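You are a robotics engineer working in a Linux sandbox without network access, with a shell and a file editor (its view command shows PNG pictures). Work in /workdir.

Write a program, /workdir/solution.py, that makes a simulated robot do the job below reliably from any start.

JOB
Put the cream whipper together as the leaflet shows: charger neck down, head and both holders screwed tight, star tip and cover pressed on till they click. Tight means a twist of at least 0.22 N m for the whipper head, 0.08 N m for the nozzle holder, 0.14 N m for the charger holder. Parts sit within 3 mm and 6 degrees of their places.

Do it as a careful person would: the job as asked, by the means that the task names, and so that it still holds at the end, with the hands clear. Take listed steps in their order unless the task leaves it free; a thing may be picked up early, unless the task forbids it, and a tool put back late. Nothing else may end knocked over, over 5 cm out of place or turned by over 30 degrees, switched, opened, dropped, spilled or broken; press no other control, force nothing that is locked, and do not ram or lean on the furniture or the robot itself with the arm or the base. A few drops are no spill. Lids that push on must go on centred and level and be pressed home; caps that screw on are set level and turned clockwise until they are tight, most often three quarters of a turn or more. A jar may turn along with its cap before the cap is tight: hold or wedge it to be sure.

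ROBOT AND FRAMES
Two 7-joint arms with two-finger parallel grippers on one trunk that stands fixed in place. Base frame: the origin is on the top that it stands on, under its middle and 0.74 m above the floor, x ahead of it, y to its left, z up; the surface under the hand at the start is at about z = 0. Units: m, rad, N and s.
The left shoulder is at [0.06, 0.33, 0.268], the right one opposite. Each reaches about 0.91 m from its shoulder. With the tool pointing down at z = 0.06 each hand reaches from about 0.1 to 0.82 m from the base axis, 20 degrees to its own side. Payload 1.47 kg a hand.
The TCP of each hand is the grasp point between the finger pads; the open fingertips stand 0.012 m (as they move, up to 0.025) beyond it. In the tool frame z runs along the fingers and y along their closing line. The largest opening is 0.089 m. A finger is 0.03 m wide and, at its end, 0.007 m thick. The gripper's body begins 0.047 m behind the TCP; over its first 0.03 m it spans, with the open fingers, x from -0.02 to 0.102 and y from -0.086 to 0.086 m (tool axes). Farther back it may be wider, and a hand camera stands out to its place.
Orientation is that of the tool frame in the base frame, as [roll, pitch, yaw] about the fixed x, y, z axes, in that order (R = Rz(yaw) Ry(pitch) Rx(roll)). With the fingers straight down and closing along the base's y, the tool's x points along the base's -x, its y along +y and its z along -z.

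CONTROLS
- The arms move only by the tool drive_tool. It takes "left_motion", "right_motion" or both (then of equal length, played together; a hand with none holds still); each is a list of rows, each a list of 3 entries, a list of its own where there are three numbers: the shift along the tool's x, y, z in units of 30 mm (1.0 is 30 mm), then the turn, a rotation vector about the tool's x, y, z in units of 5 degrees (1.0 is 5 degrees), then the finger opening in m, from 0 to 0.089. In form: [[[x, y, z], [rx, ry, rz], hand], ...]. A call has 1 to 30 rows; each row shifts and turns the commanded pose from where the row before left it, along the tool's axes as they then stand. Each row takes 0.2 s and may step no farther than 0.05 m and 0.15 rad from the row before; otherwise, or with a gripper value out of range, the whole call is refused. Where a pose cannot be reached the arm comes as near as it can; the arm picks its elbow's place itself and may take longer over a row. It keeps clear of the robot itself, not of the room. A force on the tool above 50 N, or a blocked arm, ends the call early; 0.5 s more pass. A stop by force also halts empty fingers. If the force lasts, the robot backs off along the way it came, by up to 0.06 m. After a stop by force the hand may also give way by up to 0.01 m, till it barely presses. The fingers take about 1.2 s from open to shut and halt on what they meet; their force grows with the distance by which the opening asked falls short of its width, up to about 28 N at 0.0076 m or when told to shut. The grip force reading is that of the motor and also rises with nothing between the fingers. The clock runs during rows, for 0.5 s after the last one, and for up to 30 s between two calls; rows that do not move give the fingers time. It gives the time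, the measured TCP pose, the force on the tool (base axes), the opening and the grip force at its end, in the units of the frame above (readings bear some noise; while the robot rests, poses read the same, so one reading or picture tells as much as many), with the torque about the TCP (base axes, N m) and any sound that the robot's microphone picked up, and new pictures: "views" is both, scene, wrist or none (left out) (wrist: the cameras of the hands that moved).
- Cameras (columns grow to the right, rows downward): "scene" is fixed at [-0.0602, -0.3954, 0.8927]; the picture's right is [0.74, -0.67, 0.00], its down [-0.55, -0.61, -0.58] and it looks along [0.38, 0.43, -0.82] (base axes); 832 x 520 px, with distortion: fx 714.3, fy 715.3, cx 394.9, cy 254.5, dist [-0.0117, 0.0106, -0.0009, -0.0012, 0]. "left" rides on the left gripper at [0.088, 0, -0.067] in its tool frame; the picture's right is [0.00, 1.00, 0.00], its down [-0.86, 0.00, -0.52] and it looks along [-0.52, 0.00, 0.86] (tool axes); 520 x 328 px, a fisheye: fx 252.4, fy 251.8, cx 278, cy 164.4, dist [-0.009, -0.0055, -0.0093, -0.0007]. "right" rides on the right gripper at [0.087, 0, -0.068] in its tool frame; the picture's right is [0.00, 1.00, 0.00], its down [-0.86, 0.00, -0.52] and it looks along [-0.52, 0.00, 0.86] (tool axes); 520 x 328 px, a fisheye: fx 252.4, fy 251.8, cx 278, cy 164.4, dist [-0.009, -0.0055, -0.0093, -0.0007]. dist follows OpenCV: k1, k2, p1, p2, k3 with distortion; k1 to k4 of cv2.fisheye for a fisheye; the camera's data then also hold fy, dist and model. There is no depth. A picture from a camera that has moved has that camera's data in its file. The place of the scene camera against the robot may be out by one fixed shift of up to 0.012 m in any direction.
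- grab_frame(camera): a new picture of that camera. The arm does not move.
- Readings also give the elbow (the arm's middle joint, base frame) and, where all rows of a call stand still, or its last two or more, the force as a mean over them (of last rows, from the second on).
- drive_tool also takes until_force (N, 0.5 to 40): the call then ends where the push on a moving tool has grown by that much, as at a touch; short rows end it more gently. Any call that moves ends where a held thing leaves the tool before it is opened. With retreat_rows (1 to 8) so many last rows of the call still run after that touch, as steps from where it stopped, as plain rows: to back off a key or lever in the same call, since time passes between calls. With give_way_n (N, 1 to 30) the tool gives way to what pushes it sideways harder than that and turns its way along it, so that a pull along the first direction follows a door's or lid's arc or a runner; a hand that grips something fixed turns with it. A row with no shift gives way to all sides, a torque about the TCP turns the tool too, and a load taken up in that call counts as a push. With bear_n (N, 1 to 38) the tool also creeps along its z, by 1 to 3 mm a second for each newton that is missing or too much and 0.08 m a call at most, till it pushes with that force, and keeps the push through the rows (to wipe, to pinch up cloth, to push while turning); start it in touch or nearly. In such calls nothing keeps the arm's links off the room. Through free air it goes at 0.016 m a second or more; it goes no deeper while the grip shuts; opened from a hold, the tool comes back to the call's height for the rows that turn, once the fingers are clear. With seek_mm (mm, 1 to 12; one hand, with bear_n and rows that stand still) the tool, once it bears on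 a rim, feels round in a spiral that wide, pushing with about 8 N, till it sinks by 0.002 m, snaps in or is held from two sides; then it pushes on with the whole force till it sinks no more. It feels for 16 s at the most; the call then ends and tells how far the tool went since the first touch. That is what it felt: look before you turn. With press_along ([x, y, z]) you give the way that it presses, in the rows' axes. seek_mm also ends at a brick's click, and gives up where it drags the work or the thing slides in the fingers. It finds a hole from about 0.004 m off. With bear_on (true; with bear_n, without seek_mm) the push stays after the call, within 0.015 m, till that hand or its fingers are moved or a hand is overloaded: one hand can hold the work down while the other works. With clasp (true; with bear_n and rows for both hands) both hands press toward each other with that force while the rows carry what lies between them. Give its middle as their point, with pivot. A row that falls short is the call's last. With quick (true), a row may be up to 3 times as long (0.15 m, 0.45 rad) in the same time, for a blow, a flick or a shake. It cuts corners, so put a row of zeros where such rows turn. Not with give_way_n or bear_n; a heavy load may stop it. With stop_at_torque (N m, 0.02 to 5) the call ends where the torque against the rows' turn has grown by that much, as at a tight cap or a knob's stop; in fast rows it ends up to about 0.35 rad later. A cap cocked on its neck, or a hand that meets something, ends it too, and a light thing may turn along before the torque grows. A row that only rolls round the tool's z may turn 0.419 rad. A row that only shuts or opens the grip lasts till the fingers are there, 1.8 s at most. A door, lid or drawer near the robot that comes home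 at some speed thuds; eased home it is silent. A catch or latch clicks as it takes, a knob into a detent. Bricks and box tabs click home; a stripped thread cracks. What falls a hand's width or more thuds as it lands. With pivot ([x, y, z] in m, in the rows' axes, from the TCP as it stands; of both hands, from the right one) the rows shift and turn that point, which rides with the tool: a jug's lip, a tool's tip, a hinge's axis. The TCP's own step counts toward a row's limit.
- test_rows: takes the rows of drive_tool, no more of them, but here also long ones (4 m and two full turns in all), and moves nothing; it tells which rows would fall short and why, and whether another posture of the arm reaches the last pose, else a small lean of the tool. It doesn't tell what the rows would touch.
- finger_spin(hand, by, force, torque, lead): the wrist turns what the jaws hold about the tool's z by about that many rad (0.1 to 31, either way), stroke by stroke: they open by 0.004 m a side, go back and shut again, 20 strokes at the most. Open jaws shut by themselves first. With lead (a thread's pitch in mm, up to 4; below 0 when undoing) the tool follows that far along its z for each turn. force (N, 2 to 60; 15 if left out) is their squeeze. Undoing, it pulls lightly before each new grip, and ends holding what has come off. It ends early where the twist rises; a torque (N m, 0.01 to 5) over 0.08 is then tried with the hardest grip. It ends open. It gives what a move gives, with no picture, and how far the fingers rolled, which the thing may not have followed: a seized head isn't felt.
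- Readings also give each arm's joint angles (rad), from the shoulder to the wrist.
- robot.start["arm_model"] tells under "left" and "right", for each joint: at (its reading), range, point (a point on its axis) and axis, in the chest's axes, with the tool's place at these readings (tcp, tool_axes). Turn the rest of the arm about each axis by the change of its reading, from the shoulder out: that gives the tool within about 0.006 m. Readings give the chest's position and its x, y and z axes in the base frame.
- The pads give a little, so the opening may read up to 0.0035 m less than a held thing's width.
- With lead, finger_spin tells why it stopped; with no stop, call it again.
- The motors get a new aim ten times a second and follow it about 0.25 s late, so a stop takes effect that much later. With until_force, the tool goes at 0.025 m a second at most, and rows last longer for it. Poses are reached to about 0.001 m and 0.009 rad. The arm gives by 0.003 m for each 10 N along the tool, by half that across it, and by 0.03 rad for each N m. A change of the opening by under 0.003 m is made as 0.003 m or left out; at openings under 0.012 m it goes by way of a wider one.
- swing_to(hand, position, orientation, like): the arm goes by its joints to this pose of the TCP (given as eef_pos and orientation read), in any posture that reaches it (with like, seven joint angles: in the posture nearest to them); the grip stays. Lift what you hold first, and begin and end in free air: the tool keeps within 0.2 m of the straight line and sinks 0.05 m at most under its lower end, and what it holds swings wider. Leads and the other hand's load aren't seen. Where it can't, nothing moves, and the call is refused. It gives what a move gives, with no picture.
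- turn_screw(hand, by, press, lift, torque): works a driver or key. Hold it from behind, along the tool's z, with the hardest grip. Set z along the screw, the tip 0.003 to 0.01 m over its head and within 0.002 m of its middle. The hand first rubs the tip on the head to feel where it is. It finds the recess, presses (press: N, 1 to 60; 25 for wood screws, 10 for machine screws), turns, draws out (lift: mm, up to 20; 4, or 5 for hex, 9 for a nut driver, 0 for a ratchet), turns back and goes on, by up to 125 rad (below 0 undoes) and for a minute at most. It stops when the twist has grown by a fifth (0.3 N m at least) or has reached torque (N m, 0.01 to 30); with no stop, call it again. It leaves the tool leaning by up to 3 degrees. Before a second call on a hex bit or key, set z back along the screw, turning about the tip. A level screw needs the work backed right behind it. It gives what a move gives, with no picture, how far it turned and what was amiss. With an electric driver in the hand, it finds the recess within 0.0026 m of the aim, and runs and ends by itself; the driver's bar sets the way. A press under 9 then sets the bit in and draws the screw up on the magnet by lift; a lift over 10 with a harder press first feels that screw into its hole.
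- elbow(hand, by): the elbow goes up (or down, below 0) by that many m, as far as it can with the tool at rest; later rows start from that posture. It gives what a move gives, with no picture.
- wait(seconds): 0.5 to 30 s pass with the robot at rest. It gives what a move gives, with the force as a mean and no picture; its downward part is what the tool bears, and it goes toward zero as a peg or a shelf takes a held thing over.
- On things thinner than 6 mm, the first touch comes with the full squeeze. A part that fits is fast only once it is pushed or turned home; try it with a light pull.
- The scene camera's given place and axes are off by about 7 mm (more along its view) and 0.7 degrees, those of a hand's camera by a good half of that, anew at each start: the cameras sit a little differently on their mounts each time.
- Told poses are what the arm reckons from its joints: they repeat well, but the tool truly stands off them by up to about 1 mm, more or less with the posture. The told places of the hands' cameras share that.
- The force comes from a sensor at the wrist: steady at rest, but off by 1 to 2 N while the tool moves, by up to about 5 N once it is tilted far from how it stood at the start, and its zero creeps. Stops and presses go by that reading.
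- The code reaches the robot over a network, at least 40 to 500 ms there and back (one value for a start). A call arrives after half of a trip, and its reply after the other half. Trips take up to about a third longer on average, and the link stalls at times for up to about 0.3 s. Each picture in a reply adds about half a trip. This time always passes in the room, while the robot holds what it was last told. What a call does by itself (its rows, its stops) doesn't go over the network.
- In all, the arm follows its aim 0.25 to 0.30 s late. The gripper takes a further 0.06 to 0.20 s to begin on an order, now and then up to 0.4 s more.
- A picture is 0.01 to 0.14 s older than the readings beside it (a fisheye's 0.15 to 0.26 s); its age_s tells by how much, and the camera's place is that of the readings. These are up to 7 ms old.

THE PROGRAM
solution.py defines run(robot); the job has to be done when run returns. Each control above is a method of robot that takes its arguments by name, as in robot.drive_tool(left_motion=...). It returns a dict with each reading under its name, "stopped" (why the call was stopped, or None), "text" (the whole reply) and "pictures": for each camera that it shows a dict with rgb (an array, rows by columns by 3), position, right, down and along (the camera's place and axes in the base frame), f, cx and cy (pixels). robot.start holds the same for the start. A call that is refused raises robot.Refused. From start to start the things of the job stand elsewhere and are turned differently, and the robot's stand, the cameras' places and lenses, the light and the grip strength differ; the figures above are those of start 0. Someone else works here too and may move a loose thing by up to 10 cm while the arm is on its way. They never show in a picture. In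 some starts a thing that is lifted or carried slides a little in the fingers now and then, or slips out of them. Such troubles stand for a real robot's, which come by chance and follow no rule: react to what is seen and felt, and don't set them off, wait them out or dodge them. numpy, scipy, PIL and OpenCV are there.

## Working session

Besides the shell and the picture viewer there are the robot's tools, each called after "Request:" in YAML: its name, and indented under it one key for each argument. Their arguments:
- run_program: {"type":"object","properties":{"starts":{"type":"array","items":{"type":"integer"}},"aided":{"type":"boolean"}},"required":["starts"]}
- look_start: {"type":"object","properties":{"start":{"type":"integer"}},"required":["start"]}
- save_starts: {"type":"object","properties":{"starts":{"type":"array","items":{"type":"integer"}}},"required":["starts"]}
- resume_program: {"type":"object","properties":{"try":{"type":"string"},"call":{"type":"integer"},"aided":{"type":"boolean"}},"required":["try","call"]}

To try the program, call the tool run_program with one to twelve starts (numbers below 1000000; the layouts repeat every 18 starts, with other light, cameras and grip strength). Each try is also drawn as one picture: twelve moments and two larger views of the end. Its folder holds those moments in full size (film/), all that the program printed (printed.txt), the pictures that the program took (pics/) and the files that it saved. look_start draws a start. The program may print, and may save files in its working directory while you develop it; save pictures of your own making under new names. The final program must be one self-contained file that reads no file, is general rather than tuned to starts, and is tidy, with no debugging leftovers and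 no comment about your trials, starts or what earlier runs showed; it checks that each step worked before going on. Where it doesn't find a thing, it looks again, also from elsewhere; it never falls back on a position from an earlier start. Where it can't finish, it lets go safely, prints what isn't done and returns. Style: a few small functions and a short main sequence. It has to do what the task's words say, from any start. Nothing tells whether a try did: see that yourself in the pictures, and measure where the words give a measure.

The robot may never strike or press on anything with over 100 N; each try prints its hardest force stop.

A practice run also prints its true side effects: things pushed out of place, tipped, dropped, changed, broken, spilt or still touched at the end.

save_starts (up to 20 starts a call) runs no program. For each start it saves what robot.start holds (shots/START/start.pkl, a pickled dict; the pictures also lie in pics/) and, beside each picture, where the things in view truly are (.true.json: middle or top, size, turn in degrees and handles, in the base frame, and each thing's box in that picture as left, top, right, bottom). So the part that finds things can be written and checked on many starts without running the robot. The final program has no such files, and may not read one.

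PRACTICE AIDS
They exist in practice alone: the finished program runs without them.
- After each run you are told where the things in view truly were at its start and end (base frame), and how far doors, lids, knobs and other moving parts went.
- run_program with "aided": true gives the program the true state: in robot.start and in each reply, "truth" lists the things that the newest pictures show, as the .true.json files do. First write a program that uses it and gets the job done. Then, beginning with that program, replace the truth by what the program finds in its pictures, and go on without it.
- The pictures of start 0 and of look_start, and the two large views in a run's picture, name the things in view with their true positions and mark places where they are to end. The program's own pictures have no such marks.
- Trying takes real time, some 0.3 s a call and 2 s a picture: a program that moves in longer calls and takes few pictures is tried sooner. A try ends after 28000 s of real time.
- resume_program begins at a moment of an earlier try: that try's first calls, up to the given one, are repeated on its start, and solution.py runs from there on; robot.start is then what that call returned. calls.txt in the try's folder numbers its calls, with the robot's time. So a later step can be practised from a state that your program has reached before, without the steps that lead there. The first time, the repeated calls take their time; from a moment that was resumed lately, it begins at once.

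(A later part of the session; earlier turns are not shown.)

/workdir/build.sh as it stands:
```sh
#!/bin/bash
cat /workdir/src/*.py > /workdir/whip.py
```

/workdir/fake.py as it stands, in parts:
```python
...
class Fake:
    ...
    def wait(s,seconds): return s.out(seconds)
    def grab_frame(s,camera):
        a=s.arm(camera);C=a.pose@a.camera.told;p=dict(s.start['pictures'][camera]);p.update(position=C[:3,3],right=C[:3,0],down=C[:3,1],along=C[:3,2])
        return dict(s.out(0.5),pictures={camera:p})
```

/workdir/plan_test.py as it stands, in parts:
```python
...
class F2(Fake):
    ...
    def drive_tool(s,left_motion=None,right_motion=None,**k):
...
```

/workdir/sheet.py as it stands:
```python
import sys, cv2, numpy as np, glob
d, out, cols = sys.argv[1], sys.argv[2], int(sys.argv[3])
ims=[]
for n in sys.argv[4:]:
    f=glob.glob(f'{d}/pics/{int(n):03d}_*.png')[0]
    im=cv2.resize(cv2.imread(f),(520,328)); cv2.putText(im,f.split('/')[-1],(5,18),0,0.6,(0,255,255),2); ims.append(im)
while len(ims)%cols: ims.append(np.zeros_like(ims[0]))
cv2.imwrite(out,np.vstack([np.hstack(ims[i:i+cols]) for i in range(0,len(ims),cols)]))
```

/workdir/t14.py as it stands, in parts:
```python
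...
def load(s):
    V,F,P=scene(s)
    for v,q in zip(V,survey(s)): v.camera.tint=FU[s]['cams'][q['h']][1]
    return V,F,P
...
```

Request:
resume_program:
  try: "050_start25"
  call: 538
  aided: true

```text
start 25: the program ran to its end; ended at 1079 s after 2 calls; force stops 0; side effects: cw bottle is still touched; picture: runs/059_start25/film.png
truly, at the start (base frame, m): whipper bottle middle [0.33, 0.006, 0.059], turned -104.0 degrees; grip sleeve middle [0.246, 0.154, 0.03], turned 93.0 degrees; measuring tube middle [0.252, 0.296, 0.034], turned 58.0 degrees; gasket middle [0.436, 0.28, 0.022], turned 90.0 degrees; valve piston middle [0.319, -0.249, 0.028], turned 71.0 degrees; cream charger middle [0.387, -0.165, 0.042], turned -147.0 degrees; whipper head middle [0.356, 0.255, 0.038], turned 21.0 degrees; nozzle holder middle [0.317, -0.302, 0.011], turned 33.0 degrees; charger holder middle [0.344, -0.093, 0.024], turned -51.0 degrees; star tip middle [0.398, -0.049, 0.008], turned -97.0 degrees; tip cover middle [0.257, -0.154, 0.019], turned 39.0 degrees; drying board middle [0.381, 0.23, 0.012], turned -90.0 degrees; drying board middle [0.372, -0.17, 0.019], turned -90.0 degrees; leaflet middle [0.63, 0.03, 0.133], turned -90.0 degrees
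truly, at the end (base frame, m): whipper bottle middle [0.328, 0.004, 0.059], turned -105.0 degrees; grip sleeve middle [0.336, 0.005, 0.034], turned 44.0 degrees; cream charger middle [0.387, -0.165, 0.042], turned -147.0 degrees; whipper head middle [0.336, 0.011, 0.135], turned -51.0 degrees; nozzle holder middle [0.317, 0.018, 0.176], turned -26.0 degrees; charger holder middle [0.344, -0.093, 0.024], turned -51.0 degrees; star tip middle [0.398, -0.049, 0.008], turned -97.0 degrees; tip cover middle [0.257, -0.154, 0.019], turned 39.0 degrees; drying board middle [0.372, -0.17, 0.019], turned -90.0 degrees; drying board middle [0.381, 0.23, 0.012], turned -90.0 degrees; leaflet middle [0.63, 0.03, 0.133], turned -90.0 degrees
[  8.   1. -25.] 44.0 -105.0 [0.5, -0.8, -0.2] 2.585
```

Request:
resume_program:
  try: "050_start25"
  call: 540
  aided: true

```text
start 25: the program ran to its end; ended at 1085 s after 2 calls; force stops 0; side effects: cw bottle is still touched; cw nozzle is still touched; picture: runs/060_start25/film.png
truly, at the start (base frame, m): whipper bottle middle [0.33, 0.006, 0.059], turned -104.0 degrees; grip sleeve middle [0.246, 0.154, 0.03], turned 93.0 degrees; measuring tube middle [0.252, 0.296, 0.034], turned 58.0 degrees; gasket middle [0.436, 0.28, 0.022], turned 90.0 degrees; valve piston middle [0.319, -0.249, 0.028], turned 71.0 degrees; cream charger middle [0.387, -0.165, 0.042], turned -147.0 degrees; whipper head middle [0.356, 0.255, 0.038], turned 21.0 degrees; nozzle holder middle [0.317, -0.302, 0.011], turned 33.0 degrees; charger holder middle [0.344, -0.093, 0.024], turned -51.0 degrees; star tip middle [0.398, -0.049, 0.008], turned -97.0 degrees; tip cover middle [0.257, -0.154, 0.019], turned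 39.0 degrees; drying board middle [0.381, 0.23, 0.012], turned -90.0 degrees; drying board middle [0.372, -0.17, 0.019], turned -90.0 degrees; leaflet middle [0.63, 0.03, 0.133], turned -90.0 degrees
truly, at the end (base frame, m): whipper bottle middle [0.328, 0.005, 0.059], turned -105.0 degrees; grip sleeve middle [0.336, 0.006, 0.034], turned 44.0 degrees; cream charger middle [0.387, -0.165, 0.042], turned -147.0 degrees; whipper head middle [0.336, 0.011, 0.135], turned -51.0 degrees; nozzle holder middle [0.317, 0.018, 0.176], turned -26.0 degrees; charger holder middle [0.344, -0.093, 0.024], turned -51.0 degrees; star tip middle [0.398, -0.049, 0.008], turned -97.0 degrees; tip cover middle [0.257, -0.154, 0.019], turned 39.0 degrees; drying board middle [0.372, -0.17, 0.019], turned -90.0 degrees; drying board middle [0.381, 0.23, 0.012], turned -90.0 degrees; leaflet middle [0.63, 0.03, 0.133], turned -90.0 degrees
[  8.   1. -25.] 44.0 -105.0 [-0.7, 1.2, 0.0] -2.587
```

Request:
resume_program:
  try: "050_start25"
  call: 537
  aided: true

```text
start 25: the program ran to its end; ended at 1078 s after 2 calls; force stops 0; side effects: cw bottle is still touched; cw nozzle is still touched; picture: runs/061_start25/film.png
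truly, at the start (base frame, m): whipper bottle middle [0.33, 0.006, 0.059], turned -104.0 degrees; grip sleeve middle [0.246, 0.154, 0.03], turned 93.0 degrees; measuring tube middle [0.252, 0.296, 0.034], turned 58.0 degrees; gasket middle [0.436, 0.28, 0.022], turned 90.0 degrees; valve piston middle [0.319, -0.249, 0.028], turned 71.0 degrees; cream charger middle [0.387, -0.165, 0.042], turned -147.0 degrees; whipper head middle [0.356, 0.255, 0.038], turned 21.0 degrees; nozzle holder middle [0.317, -0.302, 0.011], turned 33.0 degrees; charger holder middle [0.344, -0.093, 0.024], turned -51.0 degrees; star tip middle [0.398, -0.049, 0.008], turned -97.0 degrees; tip cover middle [0.257, -0.154, 0.019], turned 39.0 degrees; drying board middle [0.381, 0.23, 0.012], turned -90.0 degrees; drying board middle [0.372, -0.17, 0.019], turned -90.0 degrees; leaflet middle [0.63, 0.03, 0.133], turned -90.0 degrees
truly, at the end (base frame, m): whipper bottle middle [0.328, 0.005, 0.059], turned -105.0 degrees; grip sleeve middle [0.336, 0.006, 0.034], turned 44.0 degrees; cream charger middle [0.387, -0.165, 0.042], turned -147.0 degrees; whipper head middle [0.336, 0.011, 0.135], turned -51.0 degrees; nozzle holder middle [0.317, 0.018, 0.176], turned -26.0 degrees; charger holder middle [0.344, -0.093, 0.024], turned -51.0 degrees; star tip middle [0.398, -0.049, 0.008], turned -97.0 degrees; tip cover middle [0.257, -0.154, 0.019], turned 39.0 degrees; drying board middle [0.372, -0.17, 0.019], turned -90.0 degrees; drying board middle [0.381, 0.23, 0.012], turned -90.0 degrees; leaflet middle [0.63, 0.03, 0.133], turned -90.0 degrees
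[  8.   1. -25.] 44.0 -105.0 [0.2, 0.6, 0.0] 2.585
```

```bash
cd /workdir && cat > solution.py <<'EOF'
import numpy as np
def run(robot):
    way=2.6-robot.start['right_joint angles'][6];n=int(way/0.4)+1
    r=robot.drive_tool(right_motion=[[[0,0,0],[0,0,way/n/np.radians(5)],0.0]]*n,bear_n=3,stop_at_torque=0.1+0.05)
    t={t['name']:t for t in robot.grab_frame(camera='left')['truth']}
    t.update({t['name']:t for t in robot.grab_frame(camera='scene')['truth']})
    s,b=t.get('grip sleeve'),t.get('whipper bottle')
    print(np.round((np.array(s['centre'])-b['centre'])*1e3,1),s['yaw'],b['yaw'],r['left_ft_force'],r['right_joint angles'][6],r['time'],r['right_eef_pos'])
EOF
```

```text
(no output)
```

Request:
resume_program:
  try: "050_start25"
  call: 536
  aided: true

```text
start 25: the program ran to its end; ended at 1078 s after 3 calls; force stops 0; side effects: cw bottle is still touched; cw nozzle is still touched; picture: runs/062_start25/film.png
truly, at the start (base frame, m): whipper bottle middle [0.33, 0.006, 0.059], turned -104.0 degrees; grip sleeve middle [0.246, 0.154, 0.03], turned 93.0 degrees; measuring tube middle [0.252, 0.296, 0.034], turned 58.0 degrees; gasket middle [0.436, 0.28, 0.022], turned 90.0 degrees; valve piston middle [0.319, -0.249, 0.028], turned 71.0 degrees; cream charger middle [0.387, -0.165, 0.042], turned -147.0 degrees; whipper head middle [0.356, 0.255, 0.038], turned 21.0 degrees; nozzle holder middle [0.317, -0.302, 0.011], turned 33.0 degrees; charger holder middle [0.344, -0.093, 0.024], turned -51.0 degrees; star tip middle [0.398, -0.049, 0.008], turned -97.0 degrees; tip cover middle [0.257, -0.154, 0.019], turned 39.0 degrees; drying board middle [0.381, 0.23, 0.012], turned -90.0 degrees; drying board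 middle [0.372, -0.17, 0.019], turned -90.0 degrees; leaflet middle [0.63, 0.03, 0.133], turned -90.0 degrees
truly, at the end (base frame, m): whipper bottle middle [0.328, 0.005, 0.059], turned -105.0 degrees; grip sleeve middle [0.336, 0.006, 0.034], turned 44.0 degrees; cream charger middle [0.387, -0.165, 0.042], turned -147.0 degrees; whipper head middle [0.336, 0.011, 0.135], turned -51.0 degrees; nozzle holder middle [0.317, 0.018, 0.176], turned -26.0 degrees; charger holder middle [0.344, -0.093, 0.024], turned -51.0 degrees; star tip middle [0.398, -0.049, 0.008], turned -97.0 degrees; tip cover middle [0.257, -0.154, 0.019], turned 39.0 degrees; drying board middle [0.372, -0.17, 0.019], turned -90.0 degrees; drying board middle [0.381, 0.23, 0.012], turned -90.0 degrees; leaflet middle [0.63, 0.03, 0.133], turned -90.0 degrees
[  8.   1. -25.] 44.0 -105.0 [0.2, 0.6, 0.0] 2.585 1076.0 [0.3165, 0.0191, 0.1988]
```

```bash
cd /workdir && python3 - <<'EOF'
import pickle,glob,sys,re
sys.path.insert(0,'.')
from whip import *
for run in sorted(glob.glob('runs/0[45][0-9]_start*')):
    out=[]
    for n in ('measuring_tube','head','piston','charger','star_tip','cover'):
        try: T=pickle.load(open(f'{run}/ck_{n}.pkl','rb'))[2]
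        except Exception as e: continue
        s,b=T.get('grip sleeve'),T.get('whipper bottle')
        if s and b: d=np.round((np.array(s['centre'])-b['centre'])*1e3);out.append(f"{d[0]:.0f},{d[1]:.0f}@{(s['yaw']-b['yaw'])%360:.0f}")
    if len(out)>2: print(run[5:],*out)
EOF
cat > solution.py <<'EOF'
import numpy as np
def run(robot):
    r=robot.wait(seconds=0.5)
    for k in range(30):
        way=(2.6 if k%2==0 else -2.6)-r['right_joint angles'][6];n=int(abs(way)/0.4)+1
        r=robot.drive_tool(right_motion=[[[0,0,0],[0,0,way/n/np.radians(5)],0.0]]*n,bear_n=3)
        if k%3==2:
            t={t['name']:t for t in robot.grab_frame(camera='scene')['truth']}
            s,b=t.get('grip sleeve'),t.get('whipper bottle')
            d=np.round((np.array(s['centre'])-b['centre'])*1e3,1)
            print(k,d[:2],s['yaw'],b['yaw'],r['left_ft_force'],r['right_eef_pos'][2])
            if np.hypot(*d[:2])>4: break
EOF
```

```text
045_start1 1,-1@245 1,0@244 0,0@247 0,0@247 0,0@247
046_start0 0,-1@132 -1,0@132 -8,1@126 -8,1@126 -8,1@127 -8,1@126
046_start9 -1,-1@23 -1,-1@23 -6,6@27
047_start10 0,1@17 0,1@17 0,0@17 0,-1@17 0,-1@17 0,1@21
047_start11 0,0@351 0,0@351 1,0@351 0,0@347 -1,0@347 -1,0@348
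047_start14 0,1@324 0,1@324 0,0@324 0,1@321 1,1@321 1,1@321
047_start2 0,0@256 0,0@256 0,1@256 0,0@256 0,0@255 1,0@255
047_start3 -1,0@197 -1,0@197 0,0@197 0,1@199 0,1@199 0,0@199
047_start5 0,-1@111 0,-1@111 0,-1@111 0,0@112 0,-1@112 -1,-1@112
047_start6 0,1@348 -1,0@348 -1,-1@353 0,0@354 0,0@353 1,0@354
047_start7 1,0@151 1,0@151 0,0@155 1,0@154 0,1@154 1,1@153
047_start9 0,0@326 0,-1@326 0,1@326 1,0@325 0,0@325 1,0@326
049_start0 1,0@121 0,0@121 0,1@121 0,0@120 0,0@120 0,-1@120
049_start1 0,-1@244 0,-1@244 0,0@245 0,0@246 1,-1@246 0,0@246
049_start12 0,0@18 0,0@18 -1,-1@19 0,0@19 0,-1@19 -1,0@19
049_start13 0,1@309 0,1@309 0,0@309 0,0@316 0,0@315 0,0@315
049_start15 0,1@268 0,1@268 1,0@268 0,0@269 1,0@269 1,0@270
049_start16 0,1@245 0,0@245 0,0@246 0,0@246 0,1@245 0,0@245
049_start17 0,0@333 0,1@333 0,1@333 0,1@333 0,0@333 0,0@333
049_start8 0,0@168 0,0@168 0,0@174 0,0@173 0,0@173 0,1@173
049_start9 0,0@301 0,-1@301 -1,0@300 0,0@300 0,0@301 0,0@301
050_start20 1,0@226 1,0@226 1,0@224 0,-1@227 -1,-1@227 -1,-1@227
050_start21 0,1@112 0,1@112 0,0@113 1,1@112 0,1@112 0,1@112
050_start22 -1,1@160 0,0@160 0,0@160 -1,0@161 0,1@160 0,1@160
050_start23 0,0@39 0,0@39 0,0@40 0,-1@38 1,0@38 1,-1@39
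050_start24 1,0@344 1,0@344 0,-1@344 1,0@344 0,-1@345 0,-1@345
050_start25 0,0@151 0,0@152 -1,0@155 8,1@148 8,1@149 8,1@149
050_start28 0,0@3 0,0@3 0,0@6 1,0@4 0,0@3 0,0@3
050_start32 -1,-1@342 0,0@339 0,0@339 0,-1@340 0,0@339 0,0@340
050_start33 0,1@222 0,0@226 1,0@226 0,0@226 0,0@226 0,-1@227
050_start34 0,1@248 1,1@248 1,1@248 0,0@248 1,0@248 1,0@248
```

Request:
resume_program:
  try: "050_start25"
  call: 536
  aided: true

```text
start 25: the program ran to its end; ended at 1201 s after 41 calls; force stops 0; side effects: cw bottle is still touched; cw nozzle is still touched; picture: runs/063_start25/film.png
truly, at the start (base frame, m): whipper bottle middle [0.33, 0.006, 0.059], turned -104.0 degrees; grip sleeve middle [0.246, 0.154, 0.03], turned 93.0 degrees; measuring tube middle [0.252, 0.296, 0.034], turned 58.0 degrees; gasket middle [0.436, 0.28, 0.022], turned 90.0 degrees; valve piston middle [0.319, -0.249, 0.028], turned 71.0 degrees; cream charger middle [0.387, -0.165, 0.042], turned -147.0 degrees; whipper head middle [0.356, 0.255, 0.038], turned 21.0 degrees; nozzle holder middle [0.317, -0.302, 0.011], turned 33.0 degrees; charger holder middle [0.344, -0.093, 0.024], turned -51.0 degrees; star tip middle [0.398, -0.049, 0.008], turned -97.0 degrees; tip cover middle [0.257, -0.154, 0.019], turned 39.0 degrees; drying board middle [0.381, 0.23, 0.012], turned -90.0 degrees; drying board middle [0.372, -0.17, 0.019], turned -90.0 degrees; leaflet middle [0.63, 0.03, 0.133], turned -90.0 degrees
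truly, at the end (base frame, m): whipper bottle middle [0.328, 0.005, 0.059], turned -105.0 degrees; grip sleeve middle [0.327, 0.005, 0.034], turned 50.0 degrees; cream charger middle [0.387, -0.165, 0.042], turned -147.0 degrees; whipper head middle [0.336, 0.011, 0.135], turned -51.0 degrees; nozzle holder middle [0.317, 0.018, 0.177], turned -89.0 degrees; charger holder middle [0.344, -0.093, 0.024], turned -51.0 degrees; star tip middle [0.398, -0.049, 0.008], turned -97.0 degrees; tip cover middle [0.257, -0.154, 0.019], turned 39.0 degrees; drying board middle [0.372, -0.17, 0.019], turned -90.0 degrees; drying board middle [0.381, 0.23, 0.012], turned -90.0 degrees; leaflet middle [0.63, 0.03, 0.133], turned -90.0 degrees
2 [-1.  0.] 50.0 -105.0 [-0.1, 1.0, 0.3] 0.1986
5 [-1.  0.] 50.0 -105.0 [0.0, 2.2, 0.0] 0.2003
8 [-1.  0.] 50.0 -105.0 [-0.2, 1.3, 0.6] 0.1985
11 [-1.  0.] 50.0 -105.0 [-0.7, 1.9, 1.1] 0.2
14 [-1.  0.] 50.0 -105.0 [-0.2, 1.4, 0.8] 0.1982
17 [-1.  0.] 50.0 -105.0 [-0.3, 2.0, 0.1] 0.1997
20 [-1.  0.] 50.0 -105.0 [-0.2, 1.9, 0.3] 0.1982
23 [-1.  0.] 50.0 -105.0 [-0.2, 2.2, 0.0] 0.1993
26 [-1.  0.] 50.0 -105.0 [0.0, 1.9, 0.7] 0.198
29 [-1.  0.] 50.0 -105.0 [-0.5, 1.8, 0.4] 0.1991
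```

```bash
cd /workdir && ls runs | tail -3 && diff <(./build.sh; cat whip.py) whip_v1.py | head -50; head -3 solution.py
```

```text
061_start25
062_start25
063_start25
1070,1074c1070,1072
<     for name in [name for name in COLOURS if name in PARTS]:
<         if name in cell.parts:
<             follow(cell, views, name)
<         elif name not in {*cell.seats, *[arm.load.name for arm in cell.arms if arm.load]}:
<             note(cell, name, *search(views, cell.model(name), cell.scene(name)), SEEN - 0.05)
---
>     known = {*cell.parts, *cell.seats, *[arm.load.name for arm in cell.arms if arm.load]}
>     for name in [name for name in COLOURS if name in PARTS and name not in known]:
>         note(cell, name, *search(views, cell.model(name), cell.scene(name)), SEEN - 0.05)
1082,1089d1079
< def follow(cell, views, name):
<     """Keep track of a part that the pictures show in passing. It may have moved, and could then be taken for another one."""
<     part, scene = cell.parts[name], cell.scene(name)
<     if len(nearest_views(views, part)) > 1:
<         result = refined(views, part, scene)
<         note(cell, name, *(result if result[0] > SEEN - 0.08 else search(views, part, scene)), SEEN + 0.1)
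< 
< 
1120,1124c1110,1118
<     for other in COLOURS:
<         if other == name and name not in cell.parts:
<             note(cell, name, *search(views, target, cell.scene(name)))
<         elif other != name and other in cell.parts and norm((cell.parts[other].centre - target.centre)[:2]) < 0.15:
<             follow(cell, views, other)
---
>     if name not in cell.parts:
>         note(cell, name, *search(views, target, cell.scene(name)))
>     for other, part in list(cell.parts.items()):
>         if other != name and norm((part.centre - target.centre)[:2]) < 0.15 and len(nearest_views(views, part)) > 1:
>             result = refined(views, part, cell.scene(other))
>             if result[0] > SEEN - 0.08:
>                 note(cell, other, *result, SEEN + 0.1)
>             else:
>                 note(cell, other, *search(views, part, cell.scene(other)), SEEN + 0.1)
import numpy as np
def run(robot):
    r=robot.wait(seconds=0.5)
```

```bash
cd /workdir && cat > solution.py <<'EOF'
import numpy as np
def run(robot):
    way=2.6-robot.start['right_joint angles'][6];n=int(way/0.4)+1
    r=robot.drive_tool(right_motion=[[[0,0,0],[0,0,way/n/np.radians(5)],0.0]]*6,bear_n=3,stop_at_torque=0.1+0.05)
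    t={t['name']:t for t in robot.grab_frame(camera='scene')['truth']}
    s,b=t.get('grip sleeve'),t.get('whipper bottle')
    print(np.round((np.array(s['centre'])-b['centre'])*1e3,1),s['yaw'],b['yaw'],r['left_ft_force'],r['right_joint angles'][6],r['time'],r['right_eef_pos'])
EOF
```

```text
(no output)
```

Request:
resume_program:
  try: "050_start25"
  call: 536
  aided: true

```text
start 25: the program ran to its end; ended at 1075 s after 2 calls; force stops 0; side effects: cw bottle is still touched; cw nozzle is still touched; picture: runs/064_start25/film.png
truly, at the start (base frame, m): whipper bottle middle [0.33, 0.006, 0.059], turned -104.0 degrees; grip sleeve middle [0.246, 0.154, 0.03], turned 93.0 degrees; measuring tube middle [0.252, 0.296, 0.034], turned 58.0 degrees; gasket middle [0.436, 0.28, 0.022], turned 90.0 degrees; valve piston middle [0.319, -0.249, 0.028], turned 71.0 degrees; cream charger middle [0.387, -0.165, 0.042], turned -147.0 degrees; whipper head middle [0.356, 0.255, 0.038], turned 21.0 degrees; nozzle holder middle [0.317, -0.302, 0.011], turned 33.0 degrees; charger holder middle [0.344, -0.093, 0.024], turned -51.0 degrees; star tip middle [0.398, -0.049, 0.008], turned -97.0 degrees; tip cover middle [0.257, -0.154, 0.019], turned 39.0 degrees; drying board middle [0.381, 0.23, 0.012], turned -90.0 degrees; drying board middle [0.372, -0.17, 0.019], turned -90.0 degrees; leaflet middle [0.63, 0.03, 0.133], turned -90.0 degrees
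truly, at the end (base frame, m): whipper bottle middle [0.328, 0.006, 0.059], turned -105.0 degrees; grip sleeve middle [0.336, 0.007, 0.034], turned 44.0 degrees; cream charger middle [0.387, -0.165, 0.042], turned -147.0 degrees; whipper head middle [0.336, 0.012, 0.136], turned -51.0 degrees; nozzle holder middle [0.317, 0.02, 0.177], turned 135.0 degrees; charger holder middle [0.344, -0.093, 0.024], turned -51.0 degrees; star tip middle [0.398, -0.049, 0.008], turned -97.0 degrees; tip cover middle [0.257, -0.154, 0.019], turned 39.0 degrees; drying board middle [0.372, -0.17, 0.019], turned -90.0 degrees; drying board middle [0.381, 0.23, 0.012], turned -90.0 degrees; leaflet middle [0.63, 0.03, 0.133], turned -90.0 degrees
[  8.   2. -25.] 44.0 -105.0 [0.0, 2.9, 1.0] -0.206 1074.4 [0.3166, 0.0186, 0.1999]
```

```bash
cd /workdir && sed -i 's/0.0\]\]\*6,/0.0]]*3,/' solution.py
```

```text
(no output)
```

Request:
resume_program:
  try: "050_start25"
  call: 536
  aided: true

```text
start 25: the program ran to its end; ended at 1075 s after 2 calls; force stops 0; side effects: cw bottle is still touched; cw nozzle is still touched; picture: runs/065_start25/film.png
truly, at the start (base frame, m): whipper bottle middle [0.33, 0.006, 0.059], turned -104.0 degrees; grip sleeve middle [0.246, 0.154, 0.03], turned 93.0 degrees; measuring tube middle [0.252, 0.296, 0.034], turned 58.0 degrees; gasket middle [0.436, 0.28, 0.022], turned 90.0 degrees; valve piston middle [0.319, -0.249, 0.028], turned 71.0 degrees; cream charger middle [0.387, -0.165, 0.042], turned -147.0 degrees; whipper head middle [0.356, 0.255, 0.038], turned 21.0 degrees; nozzle holder middle [0.317, -0.302, 0.011], turned 33.0 degrees; charger holder middle [0.344, -0.093, 0.024], turned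 -51.0 degrees; star tip middle [0.398, -0.049, 0.008], turned -97.0 degrees; tip cover middle [0.257, -0.154, 0.019], turned 39.0 degrees; drying board middle [0.381, 0.23, 0.012], turned -90.0 degrees; drying board middle [0.372, -0.17, 0.019], turned -90.0 degrees; leaflet middle [0.63, 0.03, 0.133], turned -90.0 degrees
truly, at the end (base frame, m): whipper bottle middle [0.328, 0.005, 0.059], turned -105.0 degrees; grip sleeve middle [0.336, 0.006, 0.034], turned 44.0 degrees; cream charger middle [0.387, -0.165, 0.042], turned -147.0 degrees; whipper head middle [0.336, 0.012, 0.135], turned -51.0 degrees; nozzle holder middle [0.317, 0.019, 0.177], turned -157.0 degrees; charger holder middle [0.344, -0.093, 0.024], turned -51.0 degrees; star tip middle [0.398, -0.049, 0.008], turned -97.0 degrees; tip cover middle [0.257, -0.154, 0.019], turned 39.0 degrees; drying board middle [0.372, -0.17, 0.019], turned -90.0 degrees; drying board middle [0.381, 0.23, 0.012], turned -90.0 degrees; leaflet middle [0.63, 0.03, 0.133], turned -90.0 degrees
[  8.   1. -25.] 44.0 -105.0 [-0.5, 2.4, 0.9] -1.398 1073.7 [0.3171, 0.0184, 0.2002]
```

```bash
cd /workdir && sed -i 's/0.0\]\]\*3,/0.0]]*1,/' solution.py
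```

```text
(no output)
```

Request:
resume_program:
  try: "050_start25"
  call: 536
  aided: true

```text
start 25: the program ran to its end; ended at 1074 s after 2 calls; force stops 0; side effects: cw bottle is still touched; cw nozzle is still touched; picture: runs/066_start25/film.png
truly, at the start (base frame, m): whipper bottle middle [0.33, 0.006, 0.059], turned -104.0 degrees; grip sleeve middle [0.246, 0.154, 0.03], turned 93.0 degrees; measuring tube middle [0.252, 0.296, 0.034], turned 58.0 degrees; gasket middle [0.436, 0.28, 0.022], turned 90.0 degrees; valve piston middle [0.319, -0.249, 0.028], turned 71.0 degrees; cream charger middle [0.387, -0.165, 0.042], turned -147.0 degrees; whipper head middle [0.356, 0.255, 0.038], turned 21.0 degrees; nozzle holder middle [0.317, -0.302, 0.011], turned 33.0 degrees; charger holder middle [0.344, -0.093, 0.024], turned -51.0 degrees; star tip middle [0.398, -0.049, 0.008], turned -97.0 degrees; tip cover middle [0.257, -0.154, 0.019], turned 39.0 degrees; drying board middle [0.381, 0.23, 0.012], turned -90.0 degrees; drying board middle [0.372, -0.17, 0.019], turned -90.0 degrees; leaflet middle [0.63, 0.03, 0.133], turned -90.0 degrees
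truly, at the end (base frame, m): whipper bottle middle [0.328, 0.005, 0.059], turned -105.0 degrees; grip sleeve middle [0.336, 0.006, 0.034], turned 44.0 degrees; cream charger middle [0.387, -0.165, 0.042], turned -147.0 degrees; whipper head middle [0.335, 0.012, 0.136], turned -51.0 degrees; nozzle holder middle [0.316, 0.019, 0.177], turned -111.0 degrees; charger holder middle [0.344, -0.093, 0.024], turned -51.0 degrees; star tip middle [0.398, -0.049, 0.008], turned -97.0 degrees; tip cover middle [0.257, -0.154, 0.019], turned 39.0 degrees; drying board middle [0.372, -0.17, 0.019], turned -90.0 degrees; drying board middle [0.381, 0.23, 0.012], turned -90.0 degrees; leaflet middle [0.63, 0.03, 0.133], turned -90.0 degrees
[  8.   1. -25.] 44.0 -105.0 [-0.9, 2.1, 0.9] -2.196 1073.2 [0.317, 0.0187, 0.2005]
```

```bash
cd /workdir && sed -i 's/way\/n\/np.radians(5)\],0.0\]\]\*1,/0.385\/np.radians(5)],0.0]]*1,/' solution.py && grep drive solution.py
```

```text
    r=robot.drive_tool(right_motion=[[[0,0,0],[0,0,0.385/np.radians(5)],0.0]]*1,bear_n=3,stop_at_torque=0.1+0.05)
```

Request:
resume_program:
  try: "050_start25"
  call: 536
  aided: true

```text
start 25: the program ran to its end; ended at 1074 s after 2 calls; force stops 0; side effects: cw bottle is still touched; cw nozzle is still touched; picture: runs/067_start25/film.png
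truly, at the start (base frame, m): whipper bottle middle [0.33, 0.006, 0.059], turned -104.0 degrees; grip sleeve middle [0.246, 0.154, 0.03], turned 93.0 degrees; measuring tube middle [0.252, 0.296, 0.034], turned 58.0 degrees; gasket middle [0.436, 0.28, 0.022], turned 90.0 degrees; valve piston middle [0.319, -0.249, 0.028], turned 71.0 degrees; cream charger middle [0.387, -0.165, 0.042], turned -147.0 degrees; whipper head middle [0.356, 0.255, 0.038], turned 21.0 degrees; nozzle holder middle [0.317, -0.302, 0.011], turned 33.0 degrees; charger holder middle [0.344, -0.093, 0.024], turned -51.0 degrees; star tip middle [0.398, -0.049, 0.008], turned -97.0 degrees; tip cover middle [0.257, -0.154, 0.019], turned 39.0 degrees; drying board middle [0.381, 0.23, 0.012], turned -90.0 degrees; drying board middle [0.372, -0.17, 0.019], turned -90.0 degrees; leaflet middle [0.63, 0.03, 0.133], turned -90.0 degrees
truly, at the end (base frame, m): whipper bottle middle [0.328, 0.005, 0.059], turned -105.0 degrees; grip sleeve middle [0.327, 0.005, 0.034], turned 50.0 degrees; cream charger middle [0.387, -0.165, 0.042], turned -147.0 degrees; whipper head middle [0.336, 0.012, 0.136], turned -51.0 degrees; nozzle holder middle [0.317, 0.019, 0.177], turned -110.0 degrees; charger holder middle [0.344, -0.093, 0.024], turned -51.0 degrees; star tip middle [0.398, -0.049, 0.008], turned -97.0 degrees; tip cover middle [0.257, -0.154, 0.019], turned 39.0 degrees; drying board middle [0.372, -0.17, 0.019], turned -90.0 degrees; drying board middle [0.381, 0.23, 0.012], turned -90.0 degrees; leaflet middle [0.63, 0.03, 0.133], turned -90.0 degrees
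[ -1.   0. -25.] 50.0 -105.0 [-0.5, 1.7, -0.2] -2.211 1073.2 [0.3172, 0.0189, 0.2005]
```

```bash
cd /workdir && cp whip_v1.py solution.py && python3 - <<'EOF'
import re
rows=[l.split() for l in open('runs/052_start1004/calls.txt')]
t=0;out=[]
for r in rows:
    n,tt,name=int(r[0]),float(r[1]),r[3]
    out.append((n,name[0] if name!='drive_tool' else f'{tt-t:.1f}',tt));t=tt
s=''
for n,k,tt in out:
    if n%50==0: s+=f'\n#{n} {tt:.0f}s: '
    s+=k+' '
print(s[:3300])
EOF
ls runs/052_start1004/pics | grep png | sed 's/.png//; s/_left/l/; s/_right/r/' | tr '\n' ' ' | cut -c1-900
```

```text
s s s w g s w g s w g s w g s w g s w g s w g s w g s s s s s w g s w g s w g s w g s w g s w g s 
#50 75s: w g s w g s w g s w g s w g s s s s w g s w g s w g 4.4 s 1.1 w g 1.2 1.8 1.9 1.7 1.6 s s s s s w g w g 1.9 w g w g 
#100 188s: 7.1 1.7 1.3 w g w g s s 2.3 s s w g s w g s s w g s s s 2.1 s s s 1.8 w g 1.2 1.8 1.9 1.5 1.5 s s s s s w g w g 3.1 w g w g 
#150 273s: 2.2 w g w g 2.3 w g w g 7.9 1.5 1.1 w g w g s s 2.1 s s s w g s w g s s w g 2.7 s 1.2 w g 1.3 1.9 1.6 1.5 1.5 1.6 1.5 1.5 2.1 2.6 2.8 1.7 1.4 
#200 356s: 1.9 s w g s w g s s w g 2.8 s 1.5 w g 1.3 1.5 1.4 1.9 1.7 1.5 s s 2.9 s s w g w g 3.9 w g w g 2.8 w g w g 2.5 w g w g 2.4 w g w 
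#250 431s: g 2.7 w g w g 3.4 1.4 1.1 w g w g s s s s s 2.9 s w g 1.4 1.1 1.1 1.1 1.0 1.1 1.1 1.1 1.1 1.0 1.1 1.1 1.1 1.0 1.1 1.1 1.6 1.1 1.1 1.0 1.1 2.1 s w g s w g 
#300 502s: s s w g s s s s w g s w g s s w g s s 2.3 s s w g s w g s w g 3.2 s 1.1 w g 1.3 2.9 1.9 1.5 1.5 s s s s s w g w g 2.7 
#350 598s: w g w g 6.3 1.5 1.3 w g w g s s 1.0 s s s 2.3 s s s w g 2.0 3.3 1.9 1.7 s w g 3.0 2.4 1.6 1.9 2.0 1.9 3.9 1.1 2.1 3.3 1.9 1.9 3.0 1.1 1.6 3.9 2.0 2.5 3.8 1.0 
#400 699s: 1.7 3.5 2.0 2.4 1.5 6.7 5.2 1.7 3.9 2.0 1.9 1.6 1.3 1.3 1.3 1.3 1.2 1.7 1.3 1.9 1.4 s s 1.5 s s s 1.7 s s w g s w g s s w g s s w g s w g s w g 4.0 
#450 799s: s 1.3 w g 1.2 1.9 1.8 1.5 1.6 s s 2.5 s s s s w g w g 2.5 w g w g 6.4 1.7 1.3 w g w g s s s 2.3 s s w g s s w g s s w g s s 
#500 883s: 2.8 s s s 2.1 w g 1.2 2.0 1.9 1.7 1.5 s s s s s s s w g w g 3.7 w g w g 3.5 w g w g 2.4 w g w g 6.0 1.7 1.3 w g w g s s s s s 
#550 964s: s 2.7 s s s w g 1.3 3.3 2.4 2.9 s w g 2.3 1.9 1.6 1.9 1.9 4.1 1.0 1.7 3.5 1.9 3.7 1.3 1.9 3.5 1.8 3.5 2.3 1.9 3.5 1.9 6.7 2.3 1.2 1.3 1.3 1.3 1.3 1.6 1.9 1.7 1.5 s s 1.5 s s 
#600 1070s: s 2.1 s s w g s w g s s w g s s w g s s s s w g s w g 3.7 s s s 1.1 w g 1.2 2.4 1.8 1.8 1.4 s s 1.7 s s s w g w g 2.8 w 
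#650 1155s: g w g 7.4 1.7 1.3 w g w g s s s 2.3 s s w g s s w g s s s w g 3.0 s 1.2 w g 1.3 2.1 1.9 1.4 1.5 s s s s s s w g w g 2.3 w g 
#700 1244s: w g 8.4 1.5 1.3 w g w g s s s s s s 2.5 s s s w g 1.4 3.3 2.4 1.9 s s s w g 3.0 1.9 1.7 1.7 1.9 3.8 1.7 3.7 1.9 3.9 1.7 3.6 1.9 3.7 1.5 2.5 3.6 1.9 9.9 2.5 
#750 1362s: 1.3 1.3 1.2 1.3 1.3 1.3 1.3 1.3 1.2 1.3 1.3 1.7 1.2 1.7 1.3 s s s 1.5 s s s 1.7 s s w g s w g s s w g s s s w g s s s s w g s s s w g 
#800 1452s: 5.4 s s 1.5 w g 1.3 2.0 1.9 1.5 1.5 s s s 2.7 s s s s w g w g 3.4 w g w g 3.8 1.1 1.1 1.1 1.0 1.1 1.1 1.1 1.0 1.1 1.7 1.2 w g w g s s s s s s 
#850 1533s: s 1.7 s w g 1.4 1.1 1.1 1.0 1.1 1.1 1.1 1.1 1.0 1.1 1.1 1.0 1.1 1.1 1.0 1.1 1.1 1.1 1.1 1.0 1.1 1.1 2.5 s w g s w g s s w g s s s w g s s s w g s w 
#900 1600s: g 7.0 s s s s 1.2 w g 1.2 2.6 1.9 1.5 1.5 s s s s s s s s s s s w g w g 2.7 w g w g 2.7 w g w g 2.8 w g w g 6.7 1.1 1.1 1.0 1.1 1.1 
#950 1689s: 1.1 1.0 1.1 1.1 1.1 1.7 1.4 w g w g s s s s s s s 1.6 s w g 1.5 1.1 1.1 1.0 1.1 1.1 1.1 1.1 1.1 1.0 1.1 1.1 1.1 1.1 1.0 1.1 1.1 1.1 1.0 1.2 1.0 1.1 1.1 1.1 1.1 2.7 s w 
#1000 1754s: g s w g s s w g s s s 
000l 000r 000_scene 006l 010l 014l 017l 021l 025l 028l 032l 041r 044r 048r 052r 056r 059r 063r 066r 071r 075r 078r 086l 089l 093l 099l 1002r 1004l 1007r 1009l 1025r 1027l 1038r 1067r 1070r 1074r 113l 115r 118l 121r 127l 129r 137l 141l 145l 157r 170r 173l 176r 178l 181r 183l 187r 189l 195r 197l 205l 209l 213l 219l 237l 241l 245l 250l 264l 267r 270l 272r 275l 277r 280l 282r 286l 288r 291l 293r 298l 300r 310r 336r 339r 344r 350r 353r 358r 365l 368l 372l 377l 390l 392r 395l 397r 402l 404r 417l 424r 479r 483r 487r 491r 494r 497r 502r 517r 519l 522r 524l 529r 531l 540r 544r 548r 557l 572l 574r 577l 579r 582l 584r 587l 589r 595l 597r 609l 616r 660r 663r 667r 671r 678r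 681r 688r 701r 703l 706r 708l 714r 716l 724r 728r 733r 738r 752r 754l 757r 759l 764r 766l 778r 788l 836r 839r 843r 848r 855r 860r 866r 881r 883l 886r 888l 903r 905l 916r 942r 945r 949r 954r 960r 963r 971r 992r 994l 997r 999l 
```

View /workdir/runs/052_start1004/film.png

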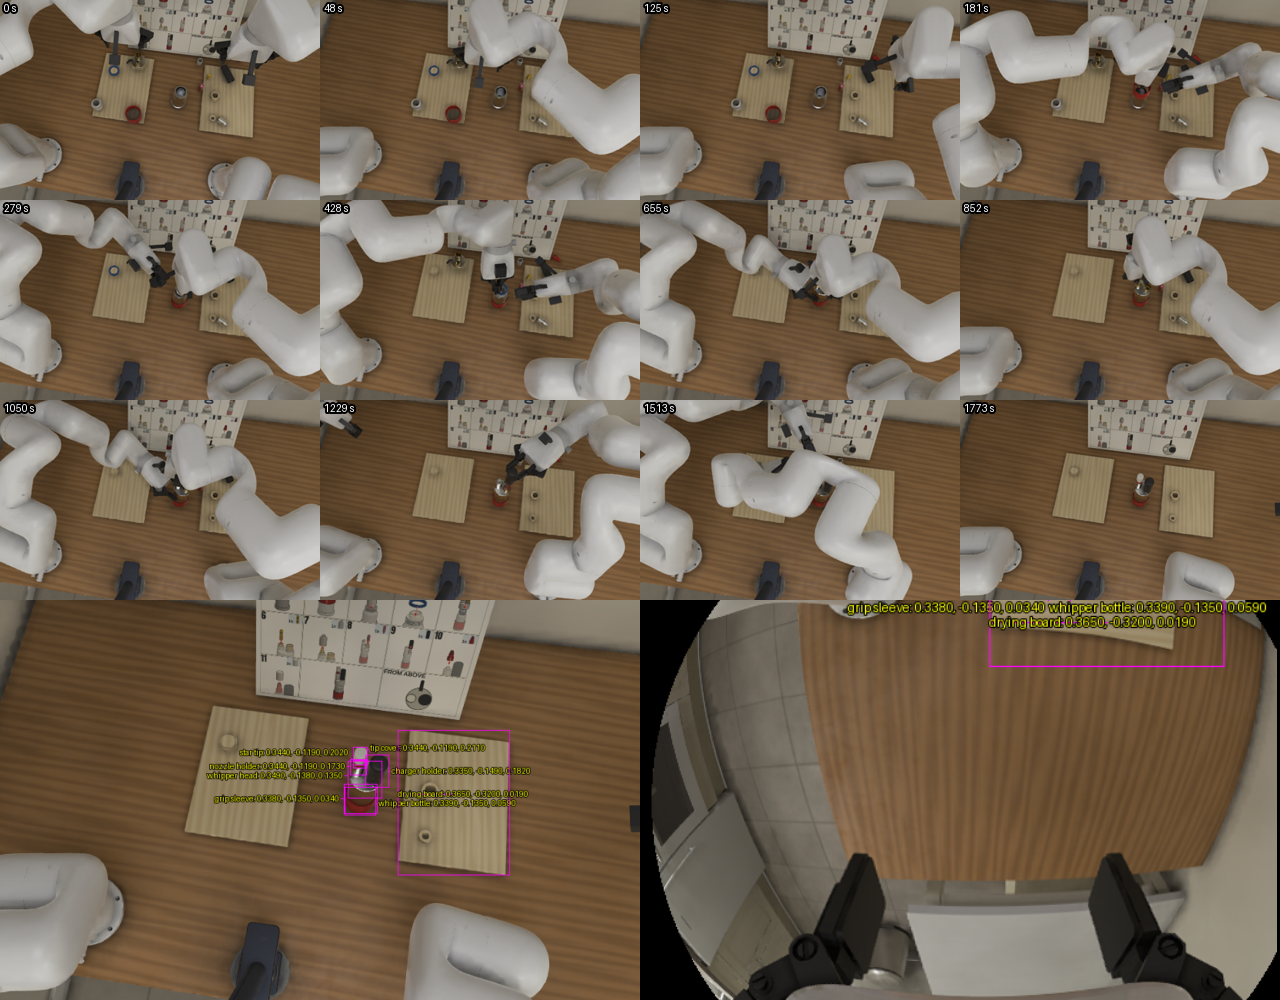

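```bash
cd /workdir && python3 - <<'EOF'
rows=[l.split() for l in open('runs/052_start1005/calls.txt')]
t=0;s=''
for r in rows:
    n,tt,name=int(r[0]),float(r[1]),r[3]
    if n>790:
        if n%50==0: s+=f'\n#{n} {tt:.0f}s: '
        s+=(name[0] if name!='drive_tool' else 'D')
    t=tt
print(s)
EOF
ls runs/052_start1005/pics | grep png | sed 's/.png//; s/_left/l/; s/_right/r/' | sort -n | awk '$1+0>820' | tr '\n' ' '
```

```text
sDsswgssw
#800 1523s: gsssswgssDsswgswgswgDssDwgDDDDDsssssswgwgDDsssssss
#850 1623s: wgsswgswgssssssssswgwgDsssssssswgsswgswgsDDDDsssDs
#900 1746s: swgsswgsswgDsDwgDDDDDssssswgwgDssssssswgsswgswgsss
#950 1857s: ssssswgwgDssssssswgsswgswgssDDDDsssDswgsswgsswgDsD
#1000 1969s: wgDDDDDssssssswgwgDwgwgDDDDDDDDDDDDwgwgssssssDsswg
#1050 2054s: DDDDDDDDDDDDDDDDDDDsssswgsswgssswgssDsswgsswgswgDs
#1100 2137s: DwgDDDDDsssssswgwgDwgwgDDDDDDDDDDwgwgssssssDsswgDD
#1150 2216s: DDDDDDDDDDDDDDDDDDDDDsssswgswgsswgss
856l 860l 866l 874r 877r 880r 886r 899r 901l 913l 917l 920l 931r 933l 944l 948l 952l 965r 969r 973r 978r 991r 993l 1003l 1007l 1010l 1020r 1022l 1033l 1037l 1040l 1053r 1057r 1061r 1066r 1081r 1083l 1086r 1088l 1102r 1104l 1115r 1140l 1144l 1149l 1157r 1161r 1164r 1169r 1182r 1184l 1187r 1189l 1201r 1203l 1214r 1244l 1247l 1251l 
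```

```bash
cd /workdir && python3 sheet.py runs/052_start1005 v/s.png 3 886 899 901 931 933 978 991 993 1020 1022 1081 1083
```

```text
(no output)
```

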